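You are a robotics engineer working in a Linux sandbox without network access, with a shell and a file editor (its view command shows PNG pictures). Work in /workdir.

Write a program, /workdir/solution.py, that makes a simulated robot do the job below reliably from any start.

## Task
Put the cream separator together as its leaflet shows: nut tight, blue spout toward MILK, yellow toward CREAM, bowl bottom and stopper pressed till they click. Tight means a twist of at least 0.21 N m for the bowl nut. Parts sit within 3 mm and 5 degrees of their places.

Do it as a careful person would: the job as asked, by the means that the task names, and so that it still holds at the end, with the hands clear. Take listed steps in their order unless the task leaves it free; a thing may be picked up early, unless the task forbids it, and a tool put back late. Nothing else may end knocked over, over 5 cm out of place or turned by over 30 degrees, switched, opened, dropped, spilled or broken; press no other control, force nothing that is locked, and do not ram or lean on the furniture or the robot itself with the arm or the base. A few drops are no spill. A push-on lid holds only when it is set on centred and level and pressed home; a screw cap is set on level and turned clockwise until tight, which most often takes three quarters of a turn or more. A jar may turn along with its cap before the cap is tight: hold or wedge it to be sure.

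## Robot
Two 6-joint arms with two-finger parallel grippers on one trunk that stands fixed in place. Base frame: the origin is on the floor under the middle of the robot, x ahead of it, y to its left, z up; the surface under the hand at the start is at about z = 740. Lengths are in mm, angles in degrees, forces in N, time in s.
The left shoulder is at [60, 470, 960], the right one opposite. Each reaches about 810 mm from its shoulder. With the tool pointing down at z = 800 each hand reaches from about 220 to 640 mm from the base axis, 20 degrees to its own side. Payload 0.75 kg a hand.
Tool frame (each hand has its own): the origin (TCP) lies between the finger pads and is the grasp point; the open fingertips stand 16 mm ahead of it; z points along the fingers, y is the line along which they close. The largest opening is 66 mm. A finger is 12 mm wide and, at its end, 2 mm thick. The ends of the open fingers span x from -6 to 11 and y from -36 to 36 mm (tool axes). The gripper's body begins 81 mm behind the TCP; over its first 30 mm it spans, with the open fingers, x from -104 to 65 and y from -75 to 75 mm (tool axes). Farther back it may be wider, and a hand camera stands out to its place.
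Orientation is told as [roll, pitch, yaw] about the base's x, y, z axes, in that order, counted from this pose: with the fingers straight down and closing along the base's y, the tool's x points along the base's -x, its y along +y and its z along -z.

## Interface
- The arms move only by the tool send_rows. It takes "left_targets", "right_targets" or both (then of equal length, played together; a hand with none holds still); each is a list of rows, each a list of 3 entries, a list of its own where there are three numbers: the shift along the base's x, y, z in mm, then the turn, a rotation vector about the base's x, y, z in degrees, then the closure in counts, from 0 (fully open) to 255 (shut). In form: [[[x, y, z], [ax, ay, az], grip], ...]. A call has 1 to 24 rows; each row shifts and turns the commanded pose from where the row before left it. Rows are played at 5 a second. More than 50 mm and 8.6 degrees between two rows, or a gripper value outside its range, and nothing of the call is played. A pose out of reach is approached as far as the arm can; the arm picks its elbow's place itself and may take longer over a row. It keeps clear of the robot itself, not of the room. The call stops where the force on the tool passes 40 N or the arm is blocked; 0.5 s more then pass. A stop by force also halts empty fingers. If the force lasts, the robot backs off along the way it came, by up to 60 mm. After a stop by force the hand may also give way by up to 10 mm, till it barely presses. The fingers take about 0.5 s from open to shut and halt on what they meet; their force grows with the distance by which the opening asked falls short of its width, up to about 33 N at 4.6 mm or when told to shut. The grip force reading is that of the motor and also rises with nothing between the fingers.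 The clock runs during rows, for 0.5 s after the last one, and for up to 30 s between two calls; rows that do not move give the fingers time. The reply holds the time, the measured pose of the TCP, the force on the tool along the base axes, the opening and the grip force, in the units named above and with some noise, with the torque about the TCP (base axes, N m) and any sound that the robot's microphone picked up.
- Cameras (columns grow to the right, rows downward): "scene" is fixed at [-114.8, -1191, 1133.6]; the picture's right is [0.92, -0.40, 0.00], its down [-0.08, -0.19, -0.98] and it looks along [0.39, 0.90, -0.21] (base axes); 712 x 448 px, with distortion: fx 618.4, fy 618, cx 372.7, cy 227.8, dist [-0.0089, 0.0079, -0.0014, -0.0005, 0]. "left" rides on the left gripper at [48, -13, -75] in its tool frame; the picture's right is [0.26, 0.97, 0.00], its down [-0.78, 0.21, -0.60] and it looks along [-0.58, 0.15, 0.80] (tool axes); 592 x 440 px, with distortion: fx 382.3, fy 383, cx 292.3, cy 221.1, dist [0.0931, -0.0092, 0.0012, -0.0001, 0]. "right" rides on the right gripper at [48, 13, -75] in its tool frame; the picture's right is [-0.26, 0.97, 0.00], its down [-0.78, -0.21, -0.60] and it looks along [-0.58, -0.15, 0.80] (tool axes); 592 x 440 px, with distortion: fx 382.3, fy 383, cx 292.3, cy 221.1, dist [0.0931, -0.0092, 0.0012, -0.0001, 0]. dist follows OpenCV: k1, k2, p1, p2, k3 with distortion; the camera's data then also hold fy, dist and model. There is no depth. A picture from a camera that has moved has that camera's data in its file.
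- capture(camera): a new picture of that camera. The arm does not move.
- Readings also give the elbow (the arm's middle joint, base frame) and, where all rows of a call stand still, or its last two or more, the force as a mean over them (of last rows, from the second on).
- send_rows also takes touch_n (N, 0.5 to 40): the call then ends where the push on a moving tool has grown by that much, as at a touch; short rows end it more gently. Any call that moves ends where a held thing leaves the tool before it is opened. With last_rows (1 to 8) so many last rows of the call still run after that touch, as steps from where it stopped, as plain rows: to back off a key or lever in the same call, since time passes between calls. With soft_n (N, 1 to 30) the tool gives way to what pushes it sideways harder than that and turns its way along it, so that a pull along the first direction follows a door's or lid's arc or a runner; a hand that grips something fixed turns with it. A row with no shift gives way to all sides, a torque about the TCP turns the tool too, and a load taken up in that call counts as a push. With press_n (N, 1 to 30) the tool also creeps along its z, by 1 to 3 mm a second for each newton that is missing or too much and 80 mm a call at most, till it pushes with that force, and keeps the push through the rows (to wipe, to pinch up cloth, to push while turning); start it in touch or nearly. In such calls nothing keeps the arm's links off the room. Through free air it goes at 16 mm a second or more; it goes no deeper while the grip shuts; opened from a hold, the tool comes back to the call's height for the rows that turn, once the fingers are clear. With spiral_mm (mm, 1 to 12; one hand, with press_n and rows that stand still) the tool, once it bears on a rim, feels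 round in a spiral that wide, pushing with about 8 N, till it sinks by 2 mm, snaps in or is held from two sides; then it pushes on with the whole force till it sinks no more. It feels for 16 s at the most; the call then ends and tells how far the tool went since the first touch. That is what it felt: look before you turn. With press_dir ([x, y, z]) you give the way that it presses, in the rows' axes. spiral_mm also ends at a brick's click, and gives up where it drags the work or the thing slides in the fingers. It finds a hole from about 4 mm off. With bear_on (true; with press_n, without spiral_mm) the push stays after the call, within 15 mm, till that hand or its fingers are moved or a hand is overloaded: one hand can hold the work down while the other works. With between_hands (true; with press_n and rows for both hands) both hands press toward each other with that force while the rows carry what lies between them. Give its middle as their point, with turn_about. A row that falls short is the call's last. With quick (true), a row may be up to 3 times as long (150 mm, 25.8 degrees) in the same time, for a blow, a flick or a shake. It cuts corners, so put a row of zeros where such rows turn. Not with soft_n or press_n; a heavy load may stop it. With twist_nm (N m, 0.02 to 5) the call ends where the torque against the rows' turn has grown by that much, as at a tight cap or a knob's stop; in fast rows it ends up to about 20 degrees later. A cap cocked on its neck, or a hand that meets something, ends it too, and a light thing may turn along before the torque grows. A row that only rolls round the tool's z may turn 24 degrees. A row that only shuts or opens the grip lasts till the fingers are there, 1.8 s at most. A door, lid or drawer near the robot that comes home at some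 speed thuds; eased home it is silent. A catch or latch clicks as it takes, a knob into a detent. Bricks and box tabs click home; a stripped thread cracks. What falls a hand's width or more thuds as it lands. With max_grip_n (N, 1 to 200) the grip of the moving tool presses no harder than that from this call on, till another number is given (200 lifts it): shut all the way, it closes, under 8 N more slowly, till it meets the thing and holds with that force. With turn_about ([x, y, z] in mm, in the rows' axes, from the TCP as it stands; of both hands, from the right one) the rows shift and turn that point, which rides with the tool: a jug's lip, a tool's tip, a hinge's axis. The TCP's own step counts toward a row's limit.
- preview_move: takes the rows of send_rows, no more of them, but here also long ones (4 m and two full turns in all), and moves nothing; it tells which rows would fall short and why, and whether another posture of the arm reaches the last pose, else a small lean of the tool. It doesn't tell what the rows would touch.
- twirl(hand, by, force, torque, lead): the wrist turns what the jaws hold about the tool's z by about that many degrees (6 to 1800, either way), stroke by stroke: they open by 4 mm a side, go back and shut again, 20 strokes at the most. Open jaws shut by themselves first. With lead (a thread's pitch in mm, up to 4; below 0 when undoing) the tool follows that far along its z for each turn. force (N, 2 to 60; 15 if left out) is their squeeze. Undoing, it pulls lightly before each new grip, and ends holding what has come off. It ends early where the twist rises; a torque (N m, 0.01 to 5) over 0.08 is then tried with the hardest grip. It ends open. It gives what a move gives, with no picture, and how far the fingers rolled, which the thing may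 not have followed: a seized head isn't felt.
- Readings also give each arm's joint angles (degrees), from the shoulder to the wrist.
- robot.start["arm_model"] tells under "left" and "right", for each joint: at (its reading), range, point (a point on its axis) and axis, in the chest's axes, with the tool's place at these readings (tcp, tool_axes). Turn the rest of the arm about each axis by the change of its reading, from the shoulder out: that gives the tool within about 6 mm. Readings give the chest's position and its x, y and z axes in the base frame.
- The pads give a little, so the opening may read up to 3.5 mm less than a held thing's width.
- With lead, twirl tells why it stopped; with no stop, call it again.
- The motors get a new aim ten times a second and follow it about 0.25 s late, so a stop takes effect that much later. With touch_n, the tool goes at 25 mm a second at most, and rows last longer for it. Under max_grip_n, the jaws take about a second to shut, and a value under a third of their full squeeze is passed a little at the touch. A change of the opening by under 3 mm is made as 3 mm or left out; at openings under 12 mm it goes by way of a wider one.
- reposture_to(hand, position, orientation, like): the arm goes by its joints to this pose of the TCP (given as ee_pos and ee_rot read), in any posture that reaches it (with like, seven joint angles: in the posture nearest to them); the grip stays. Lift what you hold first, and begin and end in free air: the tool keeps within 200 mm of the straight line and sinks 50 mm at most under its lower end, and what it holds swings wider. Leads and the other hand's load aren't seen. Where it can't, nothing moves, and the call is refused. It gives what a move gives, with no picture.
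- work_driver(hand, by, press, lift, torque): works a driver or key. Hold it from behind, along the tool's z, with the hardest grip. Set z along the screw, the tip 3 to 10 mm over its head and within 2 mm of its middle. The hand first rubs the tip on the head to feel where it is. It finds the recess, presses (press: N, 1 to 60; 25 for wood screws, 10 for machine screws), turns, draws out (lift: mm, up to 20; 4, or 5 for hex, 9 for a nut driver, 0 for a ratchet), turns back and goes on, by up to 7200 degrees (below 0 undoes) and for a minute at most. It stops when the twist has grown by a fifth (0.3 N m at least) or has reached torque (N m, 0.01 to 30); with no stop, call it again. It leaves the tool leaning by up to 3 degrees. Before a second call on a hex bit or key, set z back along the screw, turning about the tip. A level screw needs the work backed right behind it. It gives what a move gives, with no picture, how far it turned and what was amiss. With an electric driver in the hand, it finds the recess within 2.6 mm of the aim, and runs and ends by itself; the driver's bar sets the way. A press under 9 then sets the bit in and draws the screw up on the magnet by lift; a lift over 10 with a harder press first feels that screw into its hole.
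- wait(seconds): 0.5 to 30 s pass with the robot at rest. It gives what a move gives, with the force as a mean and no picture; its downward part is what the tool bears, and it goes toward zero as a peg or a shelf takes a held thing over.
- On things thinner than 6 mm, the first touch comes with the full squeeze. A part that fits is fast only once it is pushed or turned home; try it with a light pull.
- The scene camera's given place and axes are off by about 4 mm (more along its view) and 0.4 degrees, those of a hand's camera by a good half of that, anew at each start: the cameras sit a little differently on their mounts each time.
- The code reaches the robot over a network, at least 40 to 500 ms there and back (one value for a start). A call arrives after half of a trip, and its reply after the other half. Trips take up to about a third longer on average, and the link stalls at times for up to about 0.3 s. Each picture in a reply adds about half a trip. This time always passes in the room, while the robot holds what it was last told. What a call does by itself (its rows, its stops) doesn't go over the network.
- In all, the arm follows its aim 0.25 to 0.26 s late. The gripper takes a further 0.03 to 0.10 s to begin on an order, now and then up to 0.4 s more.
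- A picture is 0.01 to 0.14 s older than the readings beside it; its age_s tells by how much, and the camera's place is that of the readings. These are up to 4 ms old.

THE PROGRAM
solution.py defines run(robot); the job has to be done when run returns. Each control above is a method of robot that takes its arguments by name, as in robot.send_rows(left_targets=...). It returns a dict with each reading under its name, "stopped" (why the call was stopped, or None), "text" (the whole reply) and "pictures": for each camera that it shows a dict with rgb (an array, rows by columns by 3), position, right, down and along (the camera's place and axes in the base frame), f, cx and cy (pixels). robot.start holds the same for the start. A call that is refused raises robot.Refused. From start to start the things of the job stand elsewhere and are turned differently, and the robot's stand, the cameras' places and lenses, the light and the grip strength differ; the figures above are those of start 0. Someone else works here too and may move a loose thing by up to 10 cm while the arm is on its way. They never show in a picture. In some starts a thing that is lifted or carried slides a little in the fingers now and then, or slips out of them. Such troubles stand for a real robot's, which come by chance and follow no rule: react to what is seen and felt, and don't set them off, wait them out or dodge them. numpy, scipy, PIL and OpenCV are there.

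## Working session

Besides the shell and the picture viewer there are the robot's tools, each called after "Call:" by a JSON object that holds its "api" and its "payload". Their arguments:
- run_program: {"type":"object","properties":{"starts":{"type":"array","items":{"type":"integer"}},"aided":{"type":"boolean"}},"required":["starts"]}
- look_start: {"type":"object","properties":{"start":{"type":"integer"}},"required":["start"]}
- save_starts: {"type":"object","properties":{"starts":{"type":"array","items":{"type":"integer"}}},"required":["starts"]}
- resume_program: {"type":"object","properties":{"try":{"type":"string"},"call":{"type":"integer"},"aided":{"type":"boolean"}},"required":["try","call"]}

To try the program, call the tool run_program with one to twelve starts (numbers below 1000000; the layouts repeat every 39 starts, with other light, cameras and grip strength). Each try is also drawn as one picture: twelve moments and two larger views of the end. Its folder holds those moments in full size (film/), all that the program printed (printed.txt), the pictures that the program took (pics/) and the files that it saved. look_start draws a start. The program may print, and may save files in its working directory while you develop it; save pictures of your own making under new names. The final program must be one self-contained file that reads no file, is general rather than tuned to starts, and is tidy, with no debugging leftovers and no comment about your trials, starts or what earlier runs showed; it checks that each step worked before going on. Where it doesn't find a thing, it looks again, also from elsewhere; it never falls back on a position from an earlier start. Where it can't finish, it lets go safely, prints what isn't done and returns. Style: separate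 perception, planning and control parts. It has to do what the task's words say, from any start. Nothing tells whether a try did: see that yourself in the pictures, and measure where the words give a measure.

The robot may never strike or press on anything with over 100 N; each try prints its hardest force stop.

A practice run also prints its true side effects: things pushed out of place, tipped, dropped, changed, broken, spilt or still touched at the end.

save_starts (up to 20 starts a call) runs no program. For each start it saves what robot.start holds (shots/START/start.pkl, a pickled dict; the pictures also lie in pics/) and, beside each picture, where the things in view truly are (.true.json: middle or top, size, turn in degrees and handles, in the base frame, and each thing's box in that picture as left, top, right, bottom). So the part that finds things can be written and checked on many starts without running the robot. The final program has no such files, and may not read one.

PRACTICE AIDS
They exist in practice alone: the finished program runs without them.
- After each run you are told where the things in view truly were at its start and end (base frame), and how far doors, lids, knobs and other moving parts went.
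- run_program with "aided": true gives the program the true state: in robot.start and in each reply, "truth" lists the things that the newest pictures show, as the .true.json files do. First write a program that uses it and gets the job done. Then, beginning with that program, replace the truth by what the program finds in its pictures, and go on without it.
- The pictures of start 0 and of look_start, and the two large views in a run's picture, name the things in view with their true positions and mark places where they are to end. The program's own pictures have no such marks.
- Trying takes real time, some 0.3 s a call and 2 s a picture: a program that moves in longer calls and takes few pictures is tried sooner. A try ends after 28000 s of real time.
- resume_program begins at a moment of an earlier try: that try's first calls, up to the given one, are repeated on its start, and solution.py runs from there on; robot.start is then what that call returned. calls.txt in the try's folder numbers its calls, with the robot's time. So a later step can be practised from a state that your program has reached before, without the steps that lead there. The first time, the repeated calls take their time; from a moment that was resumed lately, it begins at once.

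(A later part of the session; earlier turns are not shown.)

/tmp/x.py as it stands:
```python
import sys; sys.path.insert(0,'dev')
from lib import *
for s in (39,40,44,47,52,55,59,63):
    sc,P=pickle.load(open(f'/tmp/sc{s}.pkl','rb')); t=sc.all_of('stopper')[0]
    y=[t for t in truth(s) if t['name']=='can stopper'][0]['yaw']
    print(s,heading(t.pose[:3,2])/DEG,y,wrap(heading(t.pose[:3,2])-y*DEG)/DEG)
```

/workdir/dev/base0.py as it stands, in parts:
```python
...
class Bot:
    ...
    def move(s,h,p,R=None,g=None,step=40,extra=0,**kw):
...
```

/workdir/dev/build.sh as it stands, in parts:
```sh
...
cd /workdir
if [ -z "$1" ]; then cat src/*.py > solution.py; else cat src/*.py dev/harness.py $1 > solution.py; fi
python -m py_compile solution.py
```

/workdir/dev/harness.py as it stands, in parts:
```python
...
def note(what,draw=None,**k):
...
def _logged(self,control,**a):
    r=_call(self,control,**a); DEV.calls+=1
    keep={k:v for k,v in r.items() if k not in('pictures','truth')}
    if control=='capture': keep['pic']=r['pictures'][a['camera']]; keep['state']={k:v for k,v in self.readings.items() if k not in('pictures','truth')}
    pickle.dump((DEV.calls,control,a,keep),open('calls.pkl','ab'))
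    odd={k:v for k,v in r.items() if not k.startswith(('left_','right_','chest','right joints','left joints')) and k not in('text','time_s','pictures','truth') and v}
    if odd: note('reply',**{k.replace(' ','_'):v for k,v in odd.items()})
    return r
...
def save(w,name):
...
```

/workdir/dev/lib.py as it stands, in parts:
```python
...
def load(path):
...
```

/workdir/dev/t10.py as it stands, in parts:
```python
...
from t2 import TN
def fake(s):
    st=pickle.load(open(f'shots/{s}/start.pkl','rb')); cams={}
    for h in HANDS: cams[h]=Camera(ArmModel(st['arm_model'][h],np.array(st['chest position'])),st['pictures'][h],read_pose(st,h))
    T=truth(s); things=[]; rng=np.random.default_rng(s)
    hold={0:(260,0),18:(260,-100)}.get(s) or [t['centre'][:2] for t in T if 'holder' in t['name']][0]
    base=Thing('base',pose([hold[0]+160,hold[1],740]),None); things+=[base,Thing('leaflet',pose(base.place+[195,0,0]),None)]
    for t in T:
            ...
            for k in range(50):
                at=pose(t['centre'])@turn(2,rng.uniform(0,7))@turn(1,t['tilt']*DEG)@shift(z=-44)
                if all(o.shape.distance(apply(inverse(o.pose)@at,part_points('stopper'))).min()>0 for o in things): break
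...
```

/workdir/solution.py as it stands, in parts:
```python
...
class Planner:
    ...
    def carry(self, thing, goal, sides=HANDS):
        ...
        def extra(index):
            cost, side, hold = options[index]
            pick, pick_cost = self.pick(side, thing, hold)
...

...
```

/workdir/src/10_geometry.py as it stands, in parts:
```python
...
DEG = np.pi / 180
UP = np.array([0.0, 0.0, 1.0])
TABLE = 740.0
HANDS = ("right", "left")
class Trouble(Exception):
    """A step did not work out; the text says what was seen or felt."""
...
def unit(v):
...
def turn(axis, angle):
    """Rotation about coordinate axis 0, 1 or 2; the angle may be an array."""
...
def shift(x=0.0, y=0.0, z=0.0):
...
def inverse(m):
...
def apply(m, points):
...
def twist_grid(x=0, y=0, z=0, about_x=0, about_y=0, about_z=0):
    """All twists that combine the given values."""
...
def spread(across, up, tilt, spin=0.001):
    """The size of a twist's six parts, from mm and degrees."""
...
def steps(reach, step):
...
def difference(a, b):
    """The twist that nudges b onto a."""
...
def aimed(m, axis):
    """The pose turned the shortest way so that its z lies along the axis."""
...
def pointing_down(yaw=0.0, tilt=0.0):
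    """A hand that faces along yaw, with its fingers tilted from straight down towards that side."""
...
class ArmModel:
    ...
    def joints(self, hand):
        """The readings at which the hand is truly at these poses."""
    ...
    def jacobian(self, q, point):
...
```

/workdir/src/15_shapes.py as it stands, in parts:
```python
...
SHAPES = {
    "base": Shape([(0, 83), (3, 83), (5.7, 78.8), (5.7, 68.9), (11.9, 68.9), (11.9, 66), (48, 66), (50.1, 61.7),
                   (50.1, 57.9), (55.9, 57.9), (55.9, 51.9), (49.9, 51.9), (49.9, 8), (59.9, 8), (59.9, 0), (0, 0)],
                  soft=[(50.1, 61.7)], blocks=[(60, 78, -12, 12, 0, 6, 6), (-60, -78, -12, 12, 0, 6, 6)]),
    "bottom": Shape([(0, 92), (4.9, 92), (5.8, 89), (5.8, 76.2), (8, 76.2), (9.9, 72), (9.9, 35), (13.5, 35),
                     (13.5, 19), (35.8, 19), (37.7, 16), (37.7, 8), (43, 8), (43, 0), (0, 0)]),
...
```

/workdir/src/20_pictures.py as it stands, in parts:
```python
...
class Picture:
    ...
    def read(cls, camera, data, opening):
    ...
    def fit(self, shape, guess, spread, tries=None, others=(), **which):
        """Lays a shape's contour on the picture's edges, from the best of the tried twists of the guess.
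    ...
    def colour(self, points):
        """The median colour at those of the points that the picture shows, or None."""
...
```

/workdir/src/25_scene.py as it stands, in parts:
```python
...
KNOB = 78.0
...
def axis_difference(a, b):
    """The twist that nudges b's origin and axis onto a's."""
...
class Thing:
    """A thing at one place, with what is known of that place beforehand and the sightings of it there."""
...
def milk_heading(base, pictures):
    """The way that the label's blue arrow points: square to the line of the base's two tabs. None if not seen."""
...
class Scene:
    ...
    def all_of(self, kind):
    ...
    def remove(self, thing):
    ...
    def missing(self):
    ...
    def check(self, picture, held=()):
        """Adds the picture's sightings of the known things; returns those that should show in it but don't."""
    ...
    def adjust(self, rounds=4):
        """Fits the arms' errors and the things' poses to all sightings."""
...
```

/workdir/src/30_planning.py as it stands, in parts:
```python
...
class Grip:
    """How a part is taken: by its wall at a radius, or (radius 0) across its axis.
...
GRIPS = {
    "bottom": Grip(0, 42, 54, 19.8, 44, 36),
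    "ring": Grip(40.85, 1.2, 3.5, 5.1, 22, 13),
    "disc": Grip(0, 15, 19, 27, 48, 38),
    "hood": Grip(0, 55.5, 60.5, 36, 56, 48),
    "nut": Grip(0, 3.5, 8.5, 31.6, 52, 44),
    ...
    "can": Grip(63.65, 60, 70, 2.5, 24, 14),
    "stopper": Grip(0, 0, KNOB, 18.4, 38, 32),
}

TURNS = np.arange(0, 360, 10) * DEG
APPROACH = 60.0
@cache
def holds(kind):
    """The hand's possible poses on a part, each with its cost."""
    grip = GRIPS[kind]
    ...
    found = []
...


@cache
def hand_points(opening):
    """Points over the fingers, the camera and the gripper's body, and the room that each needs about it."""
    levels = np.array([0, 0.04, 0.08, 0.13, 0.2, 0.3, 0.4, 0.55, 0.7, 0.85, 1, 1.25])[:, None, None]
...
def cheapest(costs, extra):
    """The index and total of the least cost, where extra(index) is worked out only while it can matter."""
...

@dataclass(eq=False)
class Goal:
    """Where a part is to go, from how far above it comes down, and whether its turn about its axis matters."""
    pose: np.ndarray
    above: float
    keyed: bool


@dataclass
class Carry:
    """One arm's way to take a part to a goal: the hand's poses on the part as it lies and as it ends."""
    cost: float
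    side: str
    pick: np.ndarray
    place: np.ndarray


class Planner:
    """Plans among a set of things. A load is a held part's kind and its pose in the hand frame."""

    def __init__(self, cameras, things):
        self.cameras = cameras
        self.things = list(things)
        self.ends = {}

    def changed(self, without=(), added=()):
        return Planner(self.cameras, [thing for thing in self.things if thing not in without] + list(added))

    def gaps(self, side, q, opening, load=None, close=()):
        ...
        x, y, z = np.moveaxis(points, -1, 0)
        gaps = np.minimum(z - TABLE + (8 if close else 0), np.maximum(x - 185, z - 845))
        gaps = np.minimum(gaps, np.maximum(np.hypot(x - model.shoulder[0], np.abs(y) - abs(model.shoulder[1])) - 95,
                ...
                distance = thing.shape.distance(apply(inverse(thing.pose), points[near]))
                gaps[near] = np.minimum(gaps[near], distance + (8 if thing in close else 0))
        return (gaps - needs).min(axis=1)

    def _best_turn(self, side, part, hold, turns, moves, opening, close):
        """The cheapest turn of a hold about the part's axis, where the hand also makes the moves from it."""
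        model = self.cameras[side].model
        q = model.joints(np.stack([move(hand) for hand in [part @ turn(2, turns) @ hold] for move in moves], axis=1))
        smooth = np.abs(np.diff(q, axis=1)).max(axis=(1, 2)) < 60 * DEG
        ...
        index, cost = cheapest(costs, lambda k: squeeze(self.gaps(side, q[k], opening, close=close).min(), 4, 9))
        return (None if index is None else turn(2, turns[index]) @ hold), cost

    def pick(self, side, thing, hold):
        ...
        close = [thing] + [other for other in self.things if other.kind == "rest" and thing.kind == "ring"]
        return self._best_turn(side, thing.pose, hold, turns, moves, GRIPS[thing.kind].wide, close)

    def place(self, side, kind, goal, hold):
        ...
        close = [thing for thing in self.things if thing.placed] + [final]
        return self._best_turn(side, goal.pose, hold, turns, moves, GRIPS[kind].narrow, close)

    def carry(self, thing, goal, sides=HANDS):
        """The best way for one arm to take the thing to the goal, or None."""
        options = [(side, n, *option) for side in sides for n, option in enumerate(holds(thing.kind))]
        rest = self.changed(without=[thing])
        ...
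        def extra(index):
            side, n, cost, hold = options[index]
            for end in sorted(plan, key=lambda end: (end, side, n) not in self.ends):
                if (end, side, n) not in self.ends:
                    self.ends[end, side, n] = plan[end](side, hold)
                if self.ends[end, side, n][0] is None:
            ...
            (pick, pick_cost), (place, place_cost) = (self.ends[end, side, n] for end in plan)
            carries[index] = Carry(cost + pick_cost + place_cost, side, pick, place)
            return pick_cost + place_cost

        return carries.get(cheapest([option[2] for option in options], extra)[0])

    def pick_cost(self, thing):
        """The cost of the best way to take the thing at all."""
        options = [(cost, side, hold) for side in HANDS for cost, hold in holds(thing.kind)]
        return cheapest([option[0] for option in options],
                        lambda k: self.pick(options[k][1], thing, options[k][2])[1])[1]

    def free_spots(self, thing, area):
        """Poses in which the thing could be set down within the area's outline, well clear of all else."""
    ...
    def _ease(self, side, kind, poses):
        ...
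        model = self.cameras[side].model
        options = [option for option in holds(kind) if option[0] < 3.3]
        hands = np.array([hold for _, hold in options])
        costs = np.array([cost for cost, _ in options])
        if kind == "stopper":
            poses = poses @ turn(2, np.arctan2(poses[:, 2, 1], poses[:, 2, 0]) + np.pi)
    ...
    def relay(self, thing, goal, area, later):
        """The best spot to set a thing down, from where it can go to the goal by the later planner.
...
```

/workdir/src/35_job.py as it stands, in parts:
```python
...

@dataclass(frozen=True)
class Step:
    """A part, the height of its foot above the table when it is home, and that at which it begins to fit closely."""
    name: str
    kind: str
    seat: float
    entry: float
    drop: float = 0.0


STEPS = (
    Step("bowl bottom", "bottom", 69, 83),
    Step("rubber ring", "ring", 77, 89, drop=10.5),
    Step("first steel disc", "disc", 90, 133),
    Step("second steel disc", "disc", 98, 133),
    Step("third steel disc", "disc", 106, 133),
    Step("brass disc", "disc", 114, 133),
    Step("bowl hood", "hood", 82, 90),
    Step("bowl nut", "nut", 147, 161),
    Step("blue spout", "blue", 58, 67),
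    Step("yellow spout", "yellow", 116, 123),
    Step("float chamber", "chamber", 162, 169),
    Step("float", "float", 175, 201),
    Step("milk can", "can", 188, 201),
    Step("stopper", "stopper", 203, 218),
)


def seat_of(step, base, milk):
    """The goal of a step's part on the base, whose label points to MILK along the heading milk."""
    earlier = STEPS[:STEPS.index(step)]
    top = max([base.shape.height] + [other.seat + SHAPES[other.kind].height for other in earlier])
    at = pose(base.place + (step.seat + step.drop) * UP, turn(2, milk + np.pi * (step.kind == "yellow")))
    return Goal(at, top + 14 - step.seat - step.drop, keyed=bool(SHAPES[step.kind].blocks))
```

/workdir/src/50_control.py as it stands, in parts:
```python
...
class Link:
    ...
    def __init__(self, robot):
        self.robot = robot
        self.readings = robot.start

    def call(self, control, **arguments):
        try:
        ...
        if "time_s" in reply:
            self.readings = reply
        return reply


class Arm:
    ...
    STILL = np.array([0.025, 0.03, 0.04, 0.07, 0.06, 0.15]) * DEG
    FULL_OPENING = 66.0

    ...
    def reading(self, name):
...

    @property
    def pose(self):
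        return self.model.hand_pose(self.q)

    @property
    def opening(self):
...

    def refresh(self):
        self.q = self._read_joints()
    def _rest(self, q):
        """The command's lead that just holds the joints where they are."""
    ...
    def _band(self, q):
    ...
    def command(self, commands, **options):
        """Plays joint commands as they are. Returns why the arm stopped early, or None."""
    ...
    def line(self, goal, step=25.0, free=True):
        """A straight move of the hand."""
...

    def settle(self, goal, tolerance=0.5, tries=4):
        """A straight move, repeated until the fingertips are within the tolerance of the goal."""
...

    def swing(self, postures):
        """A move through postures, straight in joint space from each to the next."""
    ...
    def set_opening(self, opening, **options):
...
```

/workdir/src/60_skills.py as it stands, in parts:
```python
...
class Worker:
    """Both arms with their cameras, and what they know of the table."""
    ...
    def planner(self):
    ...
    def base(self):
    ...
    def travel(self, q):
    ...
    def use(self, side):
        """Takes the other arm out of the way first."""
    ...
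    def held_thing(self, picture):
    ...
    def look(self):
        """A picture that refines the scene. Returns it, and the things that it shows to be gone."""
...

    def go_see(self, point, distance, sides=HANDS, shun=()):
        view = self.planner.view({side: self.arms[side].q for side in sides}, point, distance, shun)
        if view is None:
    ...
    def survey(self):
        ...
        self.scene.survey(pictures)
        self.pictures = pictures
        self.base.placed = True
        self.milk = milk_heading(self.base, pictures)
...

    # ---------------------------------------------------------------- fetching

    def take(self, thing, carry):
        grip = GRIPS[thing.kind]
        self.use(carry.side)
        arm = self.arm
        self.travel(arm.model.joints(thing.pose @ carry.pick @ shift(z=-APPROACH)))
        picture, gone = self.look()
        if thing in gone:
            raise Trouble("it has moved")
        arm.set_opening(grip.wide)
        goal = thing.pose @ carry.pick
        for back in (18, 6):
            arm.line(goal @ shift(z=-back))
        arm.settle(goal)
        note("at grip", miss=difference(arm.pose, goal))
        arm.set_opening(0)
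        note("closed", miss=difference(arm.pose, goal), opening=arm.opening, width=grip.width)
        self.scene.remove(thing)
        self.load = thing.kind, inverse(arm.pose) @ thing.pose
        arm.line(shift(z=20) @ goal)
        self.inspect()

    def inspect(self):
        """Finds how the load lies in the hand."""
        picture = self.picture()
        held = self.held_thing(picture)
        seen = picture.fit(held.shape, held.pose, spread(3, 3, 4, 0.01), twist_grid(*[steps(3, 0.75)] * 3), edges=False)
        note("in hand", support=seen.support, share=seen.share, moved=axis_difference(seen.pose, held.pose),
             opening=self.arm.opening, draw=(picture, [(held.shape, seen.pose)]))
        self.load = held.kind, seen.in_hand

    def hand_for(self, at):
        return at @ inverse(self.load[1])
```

```bash
cd /workdir; export OMP_NUM_THREADS=1; (python dev/t5.py 39 40 44 47 > /tmp/a.txt 2>&1 &  python dev/t5.py 52 55 59 63 > /tmp/b.txt 2>&1; wait; cat /tmp/a.txt /tmp/b.txt); sed -i 's/t=sc.all_of(.stopper.)\[0\]/t=(sc.all_of("stopper") or [None])[0]\n    if t is None: continue/' /tmp/x.py; python /tmp/x.py
```

```text
39 gauge [4.07 0.46] 0.05 rms 0.42 max 0.9 disc ['MISSING disc [456. 379. 740.]', 'MISSING hood [540.   8. 740.]'] base [array([424.,   1.])] ring [np.float64(749.0)] stop [(np.float64(90.9), 91)]
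    base2:0.64 bottom4:0.71 ring2:0.82 disc4:0.84 disc3:0.83 disc2:0.84 nut2:0.81 blue2:0.80 yellow5:0.82 chamber2:0.82 float1:0.64 can3:0.88 holder2:0.76 stopper1:0.48
    time 36.8
    milk 90.0 leaflet [196.  -8.   0.] -3.5 nozzles [np.float64(0.5), np.float64(-0.5)]
40 gauge [5.64 0.73] 0.04 rms 0.26 max 0.5 can ['MISSING stopper [564. -46. 751.]'] base [array([426., -49.])] ring [np.float64(749.1)] stop []
    base3:0.68 bottom3:0.79 ring2:0.84 disc5:0.81 disc4:0.79 disc3:0.88 disc1:0.83 hood2:0.72 nut4:0.86 blue1:0.76 yellow5:0.79 chamber2:0.84 float3:0.65 can1:0.82 holder2:0.76
    time 34.1
    milk 90.5 leaflet [210.   0.   0.] 0.0 nozzles [np.float64(-0.0), np.float64(0.3)]
44 gauge [4.55 0.14] -0.28 rms 0.3 max 0.6 blue ['MISSING disc [548. -48. 740.]'] base [array([424., -52.])] ring [np.float64(748.9)] stop [(np.float64(90.4), 91)]
    base3:0.69 bottom1:0.77 ring2:0.83 disc4:0.92 disc3:0.80 disc1:0.84 hood2:0.71 nut3:0.74 blue1:0.73 yellow5:0.82 chamber3:0.70 float2:0.65 can1:0.76 holder2:0.73 stopper2:0.60
    time 36.3
    milk 90.0 leaflet [194.  30.   0.] 0.0 nozzles [np.float64(-0.8), np.float64(-1.0)]
47 gauge [5.73 0.67] 0.07 rms 0.23 max 0.5 can ['MISSING stopper [613.  16. 750.]'] base [array([476., -49.])] ring [np.float64(748.9)] stop []
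    base1:0.60 bottom3:0.75 ring2:0.81 disc5:0.77 disc4:0.88 disc1:0.83 disc1:0.71 hood1:0.72 nut1:0.82 blue2:0.71 yellow3:0.74 chamber2:0.76 float2:0.62 can1:0.70 holder3:0.74
    time 35.7
    milk 90.0 leaflet [210.   0.   0.] 0.0 nozzles [np.float64(0.3), np.float64(-0.8)]
52 gauge [-2.17  1.  ] 0.54 rms 0.35 max 0.8 can ['MISSING float [517.  60. 740.]', 'MISSING stopper [593. -51. 750.]'] base [array([418.,   5.])] ring [np.float64(749.3)] stop []
    base2:0.68 bottom3:0.80 ring2:0.84 disc4:0.84 disc3:0.90 disc2:0.80 disc2:0.76 hood3:0.71 nut1:0.72 blue3:0.71 yellow3:0.72 chamber2:0.73 can3:0.76 holder2:0.74
    time 36.0
    milk 91.0 leaflet [210.   2.   0.] 0.5 nozzles [np.float64(0.5), np.float64(0.7)]
55 gauge [-1.08  1.2 ] -0.05 rms 0.32 max 0.8 stopper ['MISSING hood [582. -63. 740.]'] base [array([ 469., -249.])] ring [np.float64(749.0)] stop [(np.float64(90.4), 91)]
    base3:0.77 bottom2:0.76 ring3:0.86 disc4:0.89 disc3:0.85 disc2:0.87 disc1:0.73 nut3:0.73 blue2:0.77 yellow2:0.78 chamber1:0.84 float2:0.69 can1:0.78 holder1:0.78 stopper2:0.65
    time 34.4
    milk 90.5 leaflet [202.  10.   0.] 1.5 nozzles [np.float64(-0.0), np.float64(-0.8)]
59 gauge [-3.38 -0.28] -0.37 rms 0.34 max 0.9 hood [] base [array([ 414., -303.])] ring [np.float64(749.0)] stop [(np.float64(90.6), 91)]
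    base2:0.67 bottom2:0.71 ring2:0.80 disc4:0.87 disc3:0.85 disc3:0.77 disc1:0.73 hood1:0.62 nut2:0.81 blue2:0.73 yellow2:0.74 chamber1:0.76 float3:0.73 can1:0.70 holder2:0.78 stopper3:0.65
    time 39.4
    milk None leaflet [206. -80.   0.] -0.5 nozzles [np.float64(0.3), np.float64(0.7)]
63 gauge [-2.45 -0.51] -0.71 rms 0.41 max 0.8 stopper ['MISSING disc [589.  -9. 740.]'] base [array([467., -56.])] ring [np.float64(749.2)] stop [(np.float64(90.7), 91)]
    base2:0.60 bottom3:0.77 ring2:0.80 disc4:0.74 disc2:0.71 disc1:0.78 hood3:0.77 nut3:0.79 blue1:0.73 yellow4:0.76 chamber2:0.76 float1:0.62 can1:0.74 holder2:0.79 stopper1:0.56
    time 36.1
    milk 89.5 leaflet [210.  -2.   0.] -1.0 nozzles [np.float64(-0.7), np.float64(-0.8)]
39 154.2014278539799 -121.0 -84.79857214602009
44 9.27038712158682 -75.0 84.27038712158684
55 -172.81887132949427 -88.0 -84.81887132949427
59 -150.75340950963718 119.0 90.24659049036279
63 -86.83519219049015 -171.0 84.16480780950985
```

```bash
cd /workdir; export OMP_NUM_THREADS=1; python - <<'E'
s=open('src/30_planning.py').read()
a=s.index('@cache\ndef holds'); b=s.index('@cache\ndef hand_points')
s=s[:a]+'''@dataclass(eq=False)
class Hold:
    """The hand's pose on a part."""
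    cost: float
    hand: np.ndarray
    grip: Grip


@cache
def holds(kind):
    grip = GRIPS[kind]
    if kind == "stopper":
        ways = [(abs(tilt - 50) / 30, grip, tilt) for tilt in (40, 45, 50, 55, 60, 65, 70, 80, 90, 100, 110, 120)]
        ways += [(2 + abs(tilt - 90) / 30, stem, tilt) for stem in STEM_GRIPS for tilt in (60, 75, 90, 105, 120)]
        return [Hold(cost, shift(z=grip.middle) @ pointing_down(0, tilt * DEG) @ turn(2, roll) @ shift(z=grip.tip), grip)
                for cost, grip, tilt in ways for roll in (0, np.pi)]
    found = []
    for tilt in np.array([0, 5, -5, 10, -10, 15, -15, 20, -20, 25, 30, 35, 40, 45]) * DEG:
        depth = (grip.middle - grip.tip - 3.0 * abs(np.sin(tilt))) / np.cos(tilt)
        for side in (1, -1) if grip.radius else (0,):
            hand = shift(0, side * grip.radius, grip.middle) @ pointing_down(0, tilt) @ shift(z=depth)
            cost = abs(tilt) / (25 * DEG) + (tilt / (20 * DEG)) ** 2
            found += [Hold(cost, turn(2, angle) @ hand, grip) for angle in (TURNS if SHAPES[kind].blocks else [0])]
    return found


'''+s[b:]
s=s.replace('''    "stopper": Grip(0, 0, KNOB, 18.4, 38, 32),
}
''','''    "stopper": Grip(0, 4.5, KNOB, 18.4, 34, 30),
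}
STEM_GRIPS = (Grip(0, 4.5, 54, 8, 24, 20), Grip(0, 4.5, 34, 8, 24, 20))
''')
s=s.replace('''    side: str
    pick''','''    side: str
    grip: Grip
    pick''')
s=s.replace('''        gaps = np.minimum(z - TABLE + (8 if close else 0), np.maximum(x - 185, z - 845))''','''        gaps = np.minimum(closely(z - TABLE) if close else z - TABLE, np.maximum(x - 175, z - 836))''')
s=s.replace("distance + (8 if thing in close else 0))","closely(distance) if thing in close else distance)")
s=s.replace('''@dataclass(eq=False)
class Goal''','''def closely(gap):
    """What a gap counts as where the fingers are meant to come close."""
    return np.minimum(5.5 + 4 * gap, gap + 8)


@dataclass(eq=False)
class Goal''')
s=s.replace("def _best_turn(self, side, part, hold, turns, moves, opening, close):","def _best_turn(self, side, part, hand, turns, moves, opening, close):")
s=s.replace("[move(hand) for hand in [part @ turn(2, turns) @ hold] for move in moves]","[move(part @ turn(2, turns) @ hand) for move in moves]")
s=s.replace("turn(2, turns[index]) @ hold), cost","turn(2, turns[index]) @ hand), cost")
s=s.replace("thing.pose, hold, turns, moves, GRIPS[thing.kind].wide, close)","thing.pose, hold.hand, turns, moves, hold.grip.wide, close)")
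s=s.replace("goal.pose, hold, turns, moves, GRIPS[kind].narrow, close)","goal.pose, hold.hand, turns, moves, hold.grip.narrow, close)")
s=s.replace("options = [(side, n, *option) for side in sides for n, option in enumerate(holds(thing.kind))]","options = list(itertools.product(sides, holds(thing.kind)))")
s=s.replace("side, n, cost, hold = options[index]","side, hold = options[index]").replace("side, n)","side, hold)").replace("side, n]","side, hold]")
s=s.replace("Carry(cost + pick_cost + place_cost, side, pick, place)","Carry(hold.cost + pick_cost + place_cost, side, hold.grip, pick, place)")
s=s.replace("cheapest([option[2] for option in options], extra)[0])","cheapest([hold.cost for _, hold in options], extra)[0])")
s=s.replace('''        options = [(cost, side, hold) for side in HANDS for cost, hold in holds(thing.kind)]
        return cheapest([option[0] for option in options],
                        lambda k: self.pick(options[k][1], thing, options[k][2])[1])[1]''','''        options = list(itertools.product(HANDS, holds(thing.kind)))
        return cheapest([hold.cost for _, hold in options], lambda k: self.pick(options[k][0], thing, options[k][1])[1])[1]''')
s=s.replace('''        options = [option for option in holds(kind) if option[0] < 3.3]
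        hands = np.array([hold for _, hold in options])
        costs = np.array([cost for cost, _ in options])
''','''        hands = np.array([hold.hand for hold in holds(kind)])
        costs = np.array([hold.cost for hold in holds(kind)])
''')
open('src/30_planning.py','w').write(s)
s=open('dev/t10.py').read()
s=s.replace("turn(2,rng.uniform(0,7))","turn(2,(t['yaw']+87*(-1)**(k+FLIP))*DEG)").replace("def fake(s):","FLIP=int(os.environ.get('FLIP',0))\ndef fake(s):")
open('dev/t10.py','w').write(s)
E
(python dev/t16.py > /tmp/a.txt 2>&1 &  FLIP=1 python dev/t16.py > /tmp/b.txt 2>&1; wait; paste /tmp/a.txt <(sed 's/.*| sto/ sto/' /tmp/b.txt))
```

```text
0 [420   0] flo [ 210 -311] 111111111 | sto [  66 -108] -------4444	 sto [  66 -108] -------4444
1 [420 -50] flo [ 161 -174] 111111111 | nut [-62  59] 01112 | sto [103 -13] -----------	 sto [182  25] 2----------
2 [ 420 -150] flo [ 123 -264] 000000000 | nut [139 -11] 11111 | sto [-175  -39] 22222213333	 sto [-101  -86] 22223323333
3 [ 420 -100] flo [158 -91] 111111122 | nut [56 83] 24444 | sto [126  89] 11111055555	 sto [ 45 124] 333333-----
4 [ 420 -100] flo [ 138 -145] 000000000 | nut [134 -65] 11111 | sto [-40  82] 00000001111	 sto [-127   71] 1111222----
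5 [420 -50] flo [ 150 -159] 000000000 | nut [-133  -67] 00000 | sto [-85  58] 4222334----	 sto [ 0 81] 0000112----
6 [ 420 -150] flo [135  14] 111111--- | nut [ 83 379] 00000 | sto [-160   27] 2225555----	 sto [-79  -7] 2223445----
7 [ 420 -100] flo [ 135 -145] 000000000 | nut [144  78] 77887 | sto [ 27 139] 33333344444	 sto [89 77] 00000011111
8 [470 -50] flo [ 137 -237] 000000000 | nut [148 377] 00000 | sto [185  55] -----------	 sto [99 72] -----------
9 [ 420 -100] flo [143   6] 222222333 | nut [ 94 -78] 00000 | sto [-163  -26] 22222211111	 sto [-174 -113] 22222222222
10 [ 420 -100] flo [136  40] 235555--- | nut [-79 -51] 0148- | sto [  61 -107] 111222-----	 sto [-25 -96] 112366-2222
11 [ 420 -200] flo [ 114 -103] 000000000 | nut [121  22] 00000 | sto [51 74] 222222-----	 sto [138  83] 122222-----
12 [ 420 -150] flo [ 133 -201] 000000000 | nut [244 386] 33333 | sto [ 100 -114] 22222223333	 sto [166 -56] 00000000000
13 [420   0] flo [97 60] 111233366 | nut [-35 325] 00000 | sto [163 -94] -------5555	 sto [177  -7] -----------
14 [ 470 -100] flo [135 -23] 2333337-- | nut [-83 -45] 01112 | sto [-82 165] 00000000000	 sto [-121   86] 00000000000
15 [ 420 -100] flo [ 163 -136] 111111111 | nut [70 71] 2---6 | sto [-81  55] 222222-----	 sto [-111  -27] 100000-----
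16 [ 470 -250] flo [138  84] 2222222-- | nut [-176  117] 00000 | sto [-175   66] 11122222222	 sto [-88  69] 11111111111
17 [ 470 -200] flo [  69 -244] 000000000 | nut [ 26 324] 00000 | sto [88 44] 333366-----	 sto [158  98] 144444-----
18 [ 420 -100] flo [-27 159] 000000000 | nut [-78  28] 01113 | sto [132 124] 2----------	 sto [109  39] -----------
19 [ 420 -200] flo [-79  43] 000011377 | nut [167  46] 22222 | sto [40 62] 10000002222	 sto [40 62] 10000002222
20 [ 420 -300] flo [146 -47] 000000000 | nut [126 133] 00000 | sto [103 -70] 2222223----	 sto [  26 -113] 1111112----
21 [ 420 -200] flo [ 122 -178] 000000000 | nut [ 15 366] 00000 | sto [154 -51] 1112-------	 sto [ 70 -77] 222244-----
22 [ 420 -100] flo [144 -30] 111111111 | nut [-127   71] 00000 | sto [145  44] 200000-----	 sto [ 77 101] -44444-----
23 [ 420 -100] flo [149 -87] 111111111 | nut [130  -6] 12222 | sto [ 39 128] 10000000000	 sto [-47 126] 11111133333
24 [470 -50] flo [ 161 -131] 222222222 | nut [107 296] 00000 | sto [-112   12] 11111111111	 sto [-98 -74] 22222222222
25 [ 470 -150] flo [139 -17] 222222344 | nut [156  56] 66--- | sto [23  9] 2----------	 sto [110  20] -----------
26 [ 420 -100] flo [137  17] 2222337-- | nut [-122  -59] 00000 | sto [-54  55] 244566-----	 sto [-103  -17] 533377-----
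27 [420   0] flo [ 260 -296] 777777777 | nut [-36  76] 01112 | sto [ 50 142] 22222233333	 sto [56 55] 00000000000
28 [ 420 -100] flo [104  56] 256677--- | nut [245 287] 55555 | sto [  2 227] 10000011111	 sto [-50 157] 00000000000
29 [ 420 -100] flo [ 135 -147] 000000000 | nut [71 68] 25556 | sto [-214  -41] 13344433333	 sto [-127  -53] 22222222222
30 [ 420 -100] flo [ 152 -179] 000000000 | nut [ 83 -68] 00000 | sto [159 -84] 22223335555	 sto [153   2] 11111111111
31 [ 420 -100] flo [150 -53] 111111111 | nut [-74 -68] 00112 | sto [-132   59] 11110022222	 sto [-61 110] 11111111111
32 [ 470 -100] flo [ 135 -118] 111111111 | nut [ -4 119] 11112 | sto [-94 -19] 22222211111	 sto [ -82 -106] 11112233333
33 [ 420 -150] flo [ 134 -156] 000000000 | nut [47 66] 0---- | sto [-215  -98] 11222222222	 sto [-142  -49] 22222222222
34 [ 470 -150] flo [81 69] 2-------- | nut [146  57] ----- | sto [  94 -198] 11111111111	 sto [ 114 -112] 11111111110
35 [ 420 -100] flo [129 -74] 000000000 | nut [105  56] 46778 | sto [-95  69] 2222224----	 sto [-89 -17] 10000011111
36 [ 420 -150] flo [99 59] 1114----- | nut [123  -3] 00001 | sto [-112   90] 22222222222	 sto [-123    3] 10000000000
37 [ 470 -150] flo [92 63] 2-------- | nut [-23 109] 01112 | sto [   2 -324] 00000001111	 sto [   2 -237] 11111111110
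38 [420 -50] flo [ 241 -318] 111111111 | nut [-71 -41] 0344- | sto [-94   9] -----------	 sto [-162  -45] 111--------
```

```bash
cd /workdir; export OMP_NUM_THREADS=1
python - <<'E'
s=open('src/50_control.py').read()
a=s.index('    def settle('); b=s.index('    def swing(')
s=s[:a]+'''    def settle(self, goal, point=(0, 0, 0), across=0.8, up=1.0, tries=5):
        """A straight move, repeated until a point of the hand frame is within the tolerances of its goal."""
        point = np.asarray(point, float)
        for done in range(tries):
            stop = self.line(goal)
            miss = (apply(self.pose, point) - apply(goal, point)) / (1 + 0.15 * done)
            if stop or (np.hypot(*miss[:2]) < across and abs(miss[2]) < up):
                return stop

    def push(self, force, point):
        """Leans with this force on a point of the hand frame: each joint's command leads by what that takes."""
        self.refresh()
        torques = self.model.jacobian(self.q, apply(self.pose, point))[:3].T @ force / 1000
        lead = torques / self.STIFFNESS
        return self.command([self.q + self._rest(self.q) + lead + np.clip(lead, -self._band(self.q), self._band(self.q))])

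    def relax(self):
        return self.push(np.zeros(3), np.zeros(3))

'''+s[b:]
s=s.replace('''    FULL_OPENING''','''    STIFFNESS = np.array([60.0, 350, 260, 80, 75, 20])
    FULL_OPENING''',1)
s=s.replace('''    def refresh(self):''','''    @property
    def force(self):
        return np.array(self.reading("ft_force"))

    def refresh(self):''',1)
s=s.replace('''        self.readings = robot.start
''','''        self.readings = robot.start
        self.heard = []
''').replace('''            self.readings = reply
''','''            self.readings = reply
        if reply.get("heard"):
            self.heard.append(str(reply["heard"]))
''')
open('src/50_control.py','w').write(s)

s=open('src/35_job.py').read()
a=s.index('@dataclass'); b=s.index('def seat_of')
s=s[:a]+'''@dataclass(frozen=True)
class Step:
    """A part, the kind that it fits onto, and the heights of its foot above the table.

    It begins to fit closely at entry and is home at seat; it is let go by drop above that.
    """
    name: str
    kind: str
    onto: str
    seat: float
    entry: float
    drop: float = 0.0
    clicks: bool = False


STEPS = (
    Step("bowl bottom", "bottom", "base", 69, 83, clicks=True),
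    Step("rubber ring", "ring", "bottom", 77, 89, drop=10.5),
    Step("first steel disc", "disc", "bottom", 90, 133),
    Step("second steel disc", "disc", "bottom", 98, 133),
    Step("third steel disc", "disc", "bottom", 106, 133),
    Step("brass disc", "disc", "bottom", 114, 133),
    Step("bowl hood", "hood", "bottom", 82, 90),
    Step("bowl nut", "nut", "bottom", 147, 161),
    Step("blue spout", "blue", "base", 58, 67),
    Step("yellow spout", "yellow", "blue", 116, 123),
    Step("float chamber", "chamber", "yellow", 162, 169),
    Step("float", "float", "chamber", 175, 201),
    Step("milk can", "can", "chamber", 188, 201),
    Step("stopper", "stopper", "can", 203, 218, clicks=True),
)


'''+s[b:]
open('src/35_job.py','w').write(s)

s=open('src/60_skills.py').read()
a=s.index('    # ---------------------------------------------------------------- fetching')
s=s[:a]+'''    # ---------------------------------------------------------------- fetching

    def take(self, thing, carry):
        self.use(carry.side)
        arm = self.arm
        self.travel(arm.model.joints(thing.pose @ carry.pick @ shift(z=-APPROACH)))
        picture, gone = self.look()
        note("before grip", n=len(thing.sightings), s=thing.sightings[-1].support, share=thing.sightings[-1].share, fresh=thing.sightings[-1].q is picture.q, draw=(picture, [(thing.shape, thing.pose)]))
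        if thing in gone:
            raise Trouble("it has moved")
        arm.set_opening(carry.grip.wide)
        goal = thing.pose @ carry.pick
        for back in (24, 12, 5):
            arm.line(goal @ shift(z=-back))
        arm.settle(goal, across=1.3)
        note("at grip", miss=difference(arm.pose, goal))
        arm.set_opening(0)
        note("closed", miss=difference(arm.pose, goal), opening=arm.opening, width=carry.grip.width, f=arm.force)
        self.scene.remove(thing)
        self.load = thing.kind, inverse(arm.pose) @ thing.pose
        arm.line(shift(z=20) @ goal)
        self.inspect()

    def inspect(self):
        """Finds how the load lies in the hand."""
        picture = self.picture()
        held = self.held_thing(picture)
        seen = picture.fit(held.shape, held.pose, spread(3, 3, 4, 0.01), twist_grid(*[steps(3, 0.75)] * 3), edges=False)
        note("in hand", support=seen.support, share=seen.share, moved=axis_difference(seen.pose, held.pose),
             opening=self.arm.opening, draw=(picture, [(held.shape, seen.pose)]))
        self.load = held.kind, seen.in_hand
        return picture

    def hand_for(self, at):
        return at @ inverse(self.load[1])

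    # ---------------------------------------------------------------- fitting

    def upright(self, step, hand):
        """The pose, at the table's height, in which the load stands on the step's axis with the hand about so."""
        mate = [thing for thing in self.scene.all_of(step.onto) if thing.placed][0]
        place = mate.place + np.clip(self.base.place - mate.place, -0.4, 0.4)
        turned = seat_of(step, self.base, self.milk).pose if SHAPES[step.kind].blocks else aimed(hand @ self.load[1], UP)
        return pose(np.r_[place[:2], TABLE], turned)

    @property
    def height(self):
        return (self.arm.pose @ self.load[1])[2, 3] - TABLE

    def bring(self, step, goal, carry):
        arm, hand = self.arm, goal.pose @ carry.place
        top = goal.pose[2, 3] - TABLE + goal.above
        self.travel(arm.model.joints(self.hand_for(self.upright(step, hand) @ shift(z=top))))
        picture = self.inspect()
        self.scene.check(picture, [self.held_thing(picture)])
        self.scene.adjust()
        at = self.upright(step, hand)
        self.at = at
        foot = self.load[1][:3, 3]
        for z in sorted({top - 7, *np.arange(step.entry + 8, top - 15, 22)}, reverse=True):
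            arm.line(self.hand_for(at @ shift(z=z)), step=12)
            note("down", z=z, miss=difference(arm.pose @ self.load[1], at @ shift(z=z)), f=arm.force)
        arm.settle(self.hand_for(at @ shift(z=step.entry + 2.5)), foot)
        note("entry", miss=difference(arm.pose @ self.load[1], at @ shift(z=step.entry + 2.5)), f=arm.force)

    def lower(self, to):
        arm, at = self.arm, self.at
        count = int((self.height - to) / 9) + 1
        for z in np.linspace(self.height, to, count + 1)[1:]:
            arm.line(self.hand_for(at @ shift(z=z)), step=4, free=False)
            note("in", z=z, miss=difference(arm.pose @ self.load[1], at @ shift(z=z)), f=arm.force)
            if self.height > z + 3:
                break

    def lean(self, forces):
        arm = self.arm
        self.link.heard.clear()
        for force in forces:
            arm.push(-force * UP, self.load[1][:3, 3])
            note("push", F=force, at=difference(arm.pose @ self.load[1], self.at), f=arm.force, tq=arm.reading("wrist_torque"), qslack=arm.slack, q=arm.q)
            if self.link.heard or arm.force[2] > 32:
                break
        arm.relax()

    def let_go(self, opening):
        arm = self.arm
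        kind, in_hand = self.load
        at = arm.pose @ in_hand
        arm.set_opening(opening)
        self.load = None
        hand = arm.pose
        for back in (8, 45):
            arm.line(hand @ shift(z=-back))
        arm.set_opening(66)
        return at

    def confirm(self, step):
        at = self.at @ shift(z=step.seat)
        thing = Thing(step.kind, at, spread(1, 1, 0.5))
        thing.placed = True
        picture = self.picture()
        seen = picture.fit(thing.shape, at, spread(2, 3, 2, 2), twist_grid(*[steps(1.5, 0.75)] * 2, steps(6, 0.75)),
                           [other for other in self.scene.things if other.placed])
        note("placed", support=seen.support, share=seen.share, off=axis_difference(seen.pose, at), draw=(picture, [(thing.shape, seen.pose)]))
        self.scene.things.append(thing)
        self.scene.check(picture)
        self.scene.adjust()
'''
s=s.replace("def go_see(self, point, distance, sides=HANDS, shun=()):","def go_see(self, point, distance, sides=HANDS, shun=(), side_on=UP):").replace("point, distance, shun)","point, distance, shun, side_on)")
s=s.replace("        self.pictures = pictures\n","")
open('src/60_skills.py','w').write(s)
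s=open('dev/harness.py').read()
s=s.replace("'right joints','left joints')","'right joints','left joints','stops so far','stopped in')")
open('dev/harness.py','w').write(s)
E
cat > dev/e8.py <<'E'

def simple(w,step):
    note('==== '+step.name)
    goal=seat_of(step,w.base,w.milk)
    loose=[t for t in w.scene.all_of(step.kind) if not t.placed]
    if step.kind=='disc':
        loose.sort(key=lambda t:np.median([s.colour[2]/s.colour[0] for s in t.sightings if s.colour is not None]))
        loose=loose[1:] or loose
    c,th=min([(c,t) for t in loose for c in [w.planner.carry(t,goal)] if c],key=lambda x:x[0].cost)
    note('plan',side=c.side,cost=c.cost,tilt=np.arccos(-c.place[2,2])/DEG)
    w.take(th,c); w.bring(step,goal,c); w.carry=c
    save(w,f'entry{STEPS.index(step)}')
    if step.kind=='nut': return
    w.lower(step.seat+step.drop-(0 if step.drop else 1))
    if not step.drop: w.lean((6,12,17,22,26,30) if step.clicks else (4,))
    w.let_go(c.grip.narrow); w.confirm(step); save(w,f'done{STEPS.index(step)}')
def run(robot):
    w=Worker(robot); w.survey()
    note('survey',missing=w.scene.missing(),milk=w.milk)
    w.go_see(w.base.place+25*UP,210,side_on=unit(np.array([-1,0,.9]))); p,_=w.look(); note('label',milk=milk_heading(w.base,[p]),draw=(p,[]))
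    w.milk=np.pi/2
    save(w,'survey')
    for step in STEPS[:8]: simple(w,step)
E
dev/build.sh dev/e8.py
```

```text
(no output)
```

Call:
{"api": "run_program", "payload": {"starts": [2]}}

```text
start 2: the program ran to its end; ended at 329 s after 229 calls; force stops 0; side effects: sep nut is still touched; picture: runs/013_start2/film.png
truly, at the start (base frame, mm): rubber ring middle [309.0, 154.0, 751.0], turned -93.0 degrees; steel disc middle [401.0, 23.0, 751.0], turned -96.0 degrees; steel disc middle [561.0, 125.0, 751.0], turned 25.0 degrees; steel disc middle [671.0, 224.0, 751.0], turned -92.0 degrees; brass top disc middle [452.0, 188.0, 751.0], turned -173.0 degrees; bowl hood middle [519.0, -19.0, 772.0], turned -90.0 degrees; blue milk spout middle [280.0, -347.0, 772.0], turned 97.0 degrees; yellow cream spout middle [421.0, -337.0, 766.0], turned -92.0 degrees; float chamber middle [425.0, -499.0, 759.0], turned -94.0 degrees; orange float middle [543.0, -414.0, 752.0], turned -50.0 degrees; milk can middle [693.0, -481.0, 779.0], turned -77.0 degrees; bowl bottom middle [302.0, -56.0, 786.0], turned -95.0 degrees; bowl nut middle [559.0, -161.0, 747.0], turned -56.0 degrees; can stopper middle [280.0, -215.0, 750.0], turned -123.0 degrees; ring rest middle [309.0, 154.0, 744.0], turned -93.0 degrees; stopper holder middle [260.0, -150.0, 751.0], turned -90.0 degrees
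truly, at the end (base frame, mm): rubber ring middle [420.0, -150.0, 820.0], turned -161.0 degrees; brass top disc middle [420.0, -150.0, 865.0], turned -111.0 degrees; bowl hood middle [420.0, -151.0, 855.0], turned -90.0 degrees; blue milk spout middle [280.0, -347.0, 772.0], turned 97.0 degrees; yellow cream spout middle [421.0, -337.0, 766.0], turned -92.0 degrees; float chamber middle [425.0, -499.0, 759.0], turned -94.0 degrees; orange float middle [543.0, -414.0, 752.0], turned -50.0 degrees; milk can middle [693.0, -481.0, 779.0], turned -77.0 degrees; bowl bottom middle [420.0, -150.0, 855.0], turned -114.0 degrees; bowl nut middle [420.0, -151.0, 910.0], turned -26.0 degrees; can stopper middle [280.0, -215.0, 750.0], turned -123.0 degrees; stopper holder middle [260.0, -150.0, 751.0], turned -90.0 degrees; separator leaflet middle [724.0, -150.0, 873.0], turned -90.0 degrees; ring rest middle [309.0, 151.0, 744.0], turned -95.0 degrees
```

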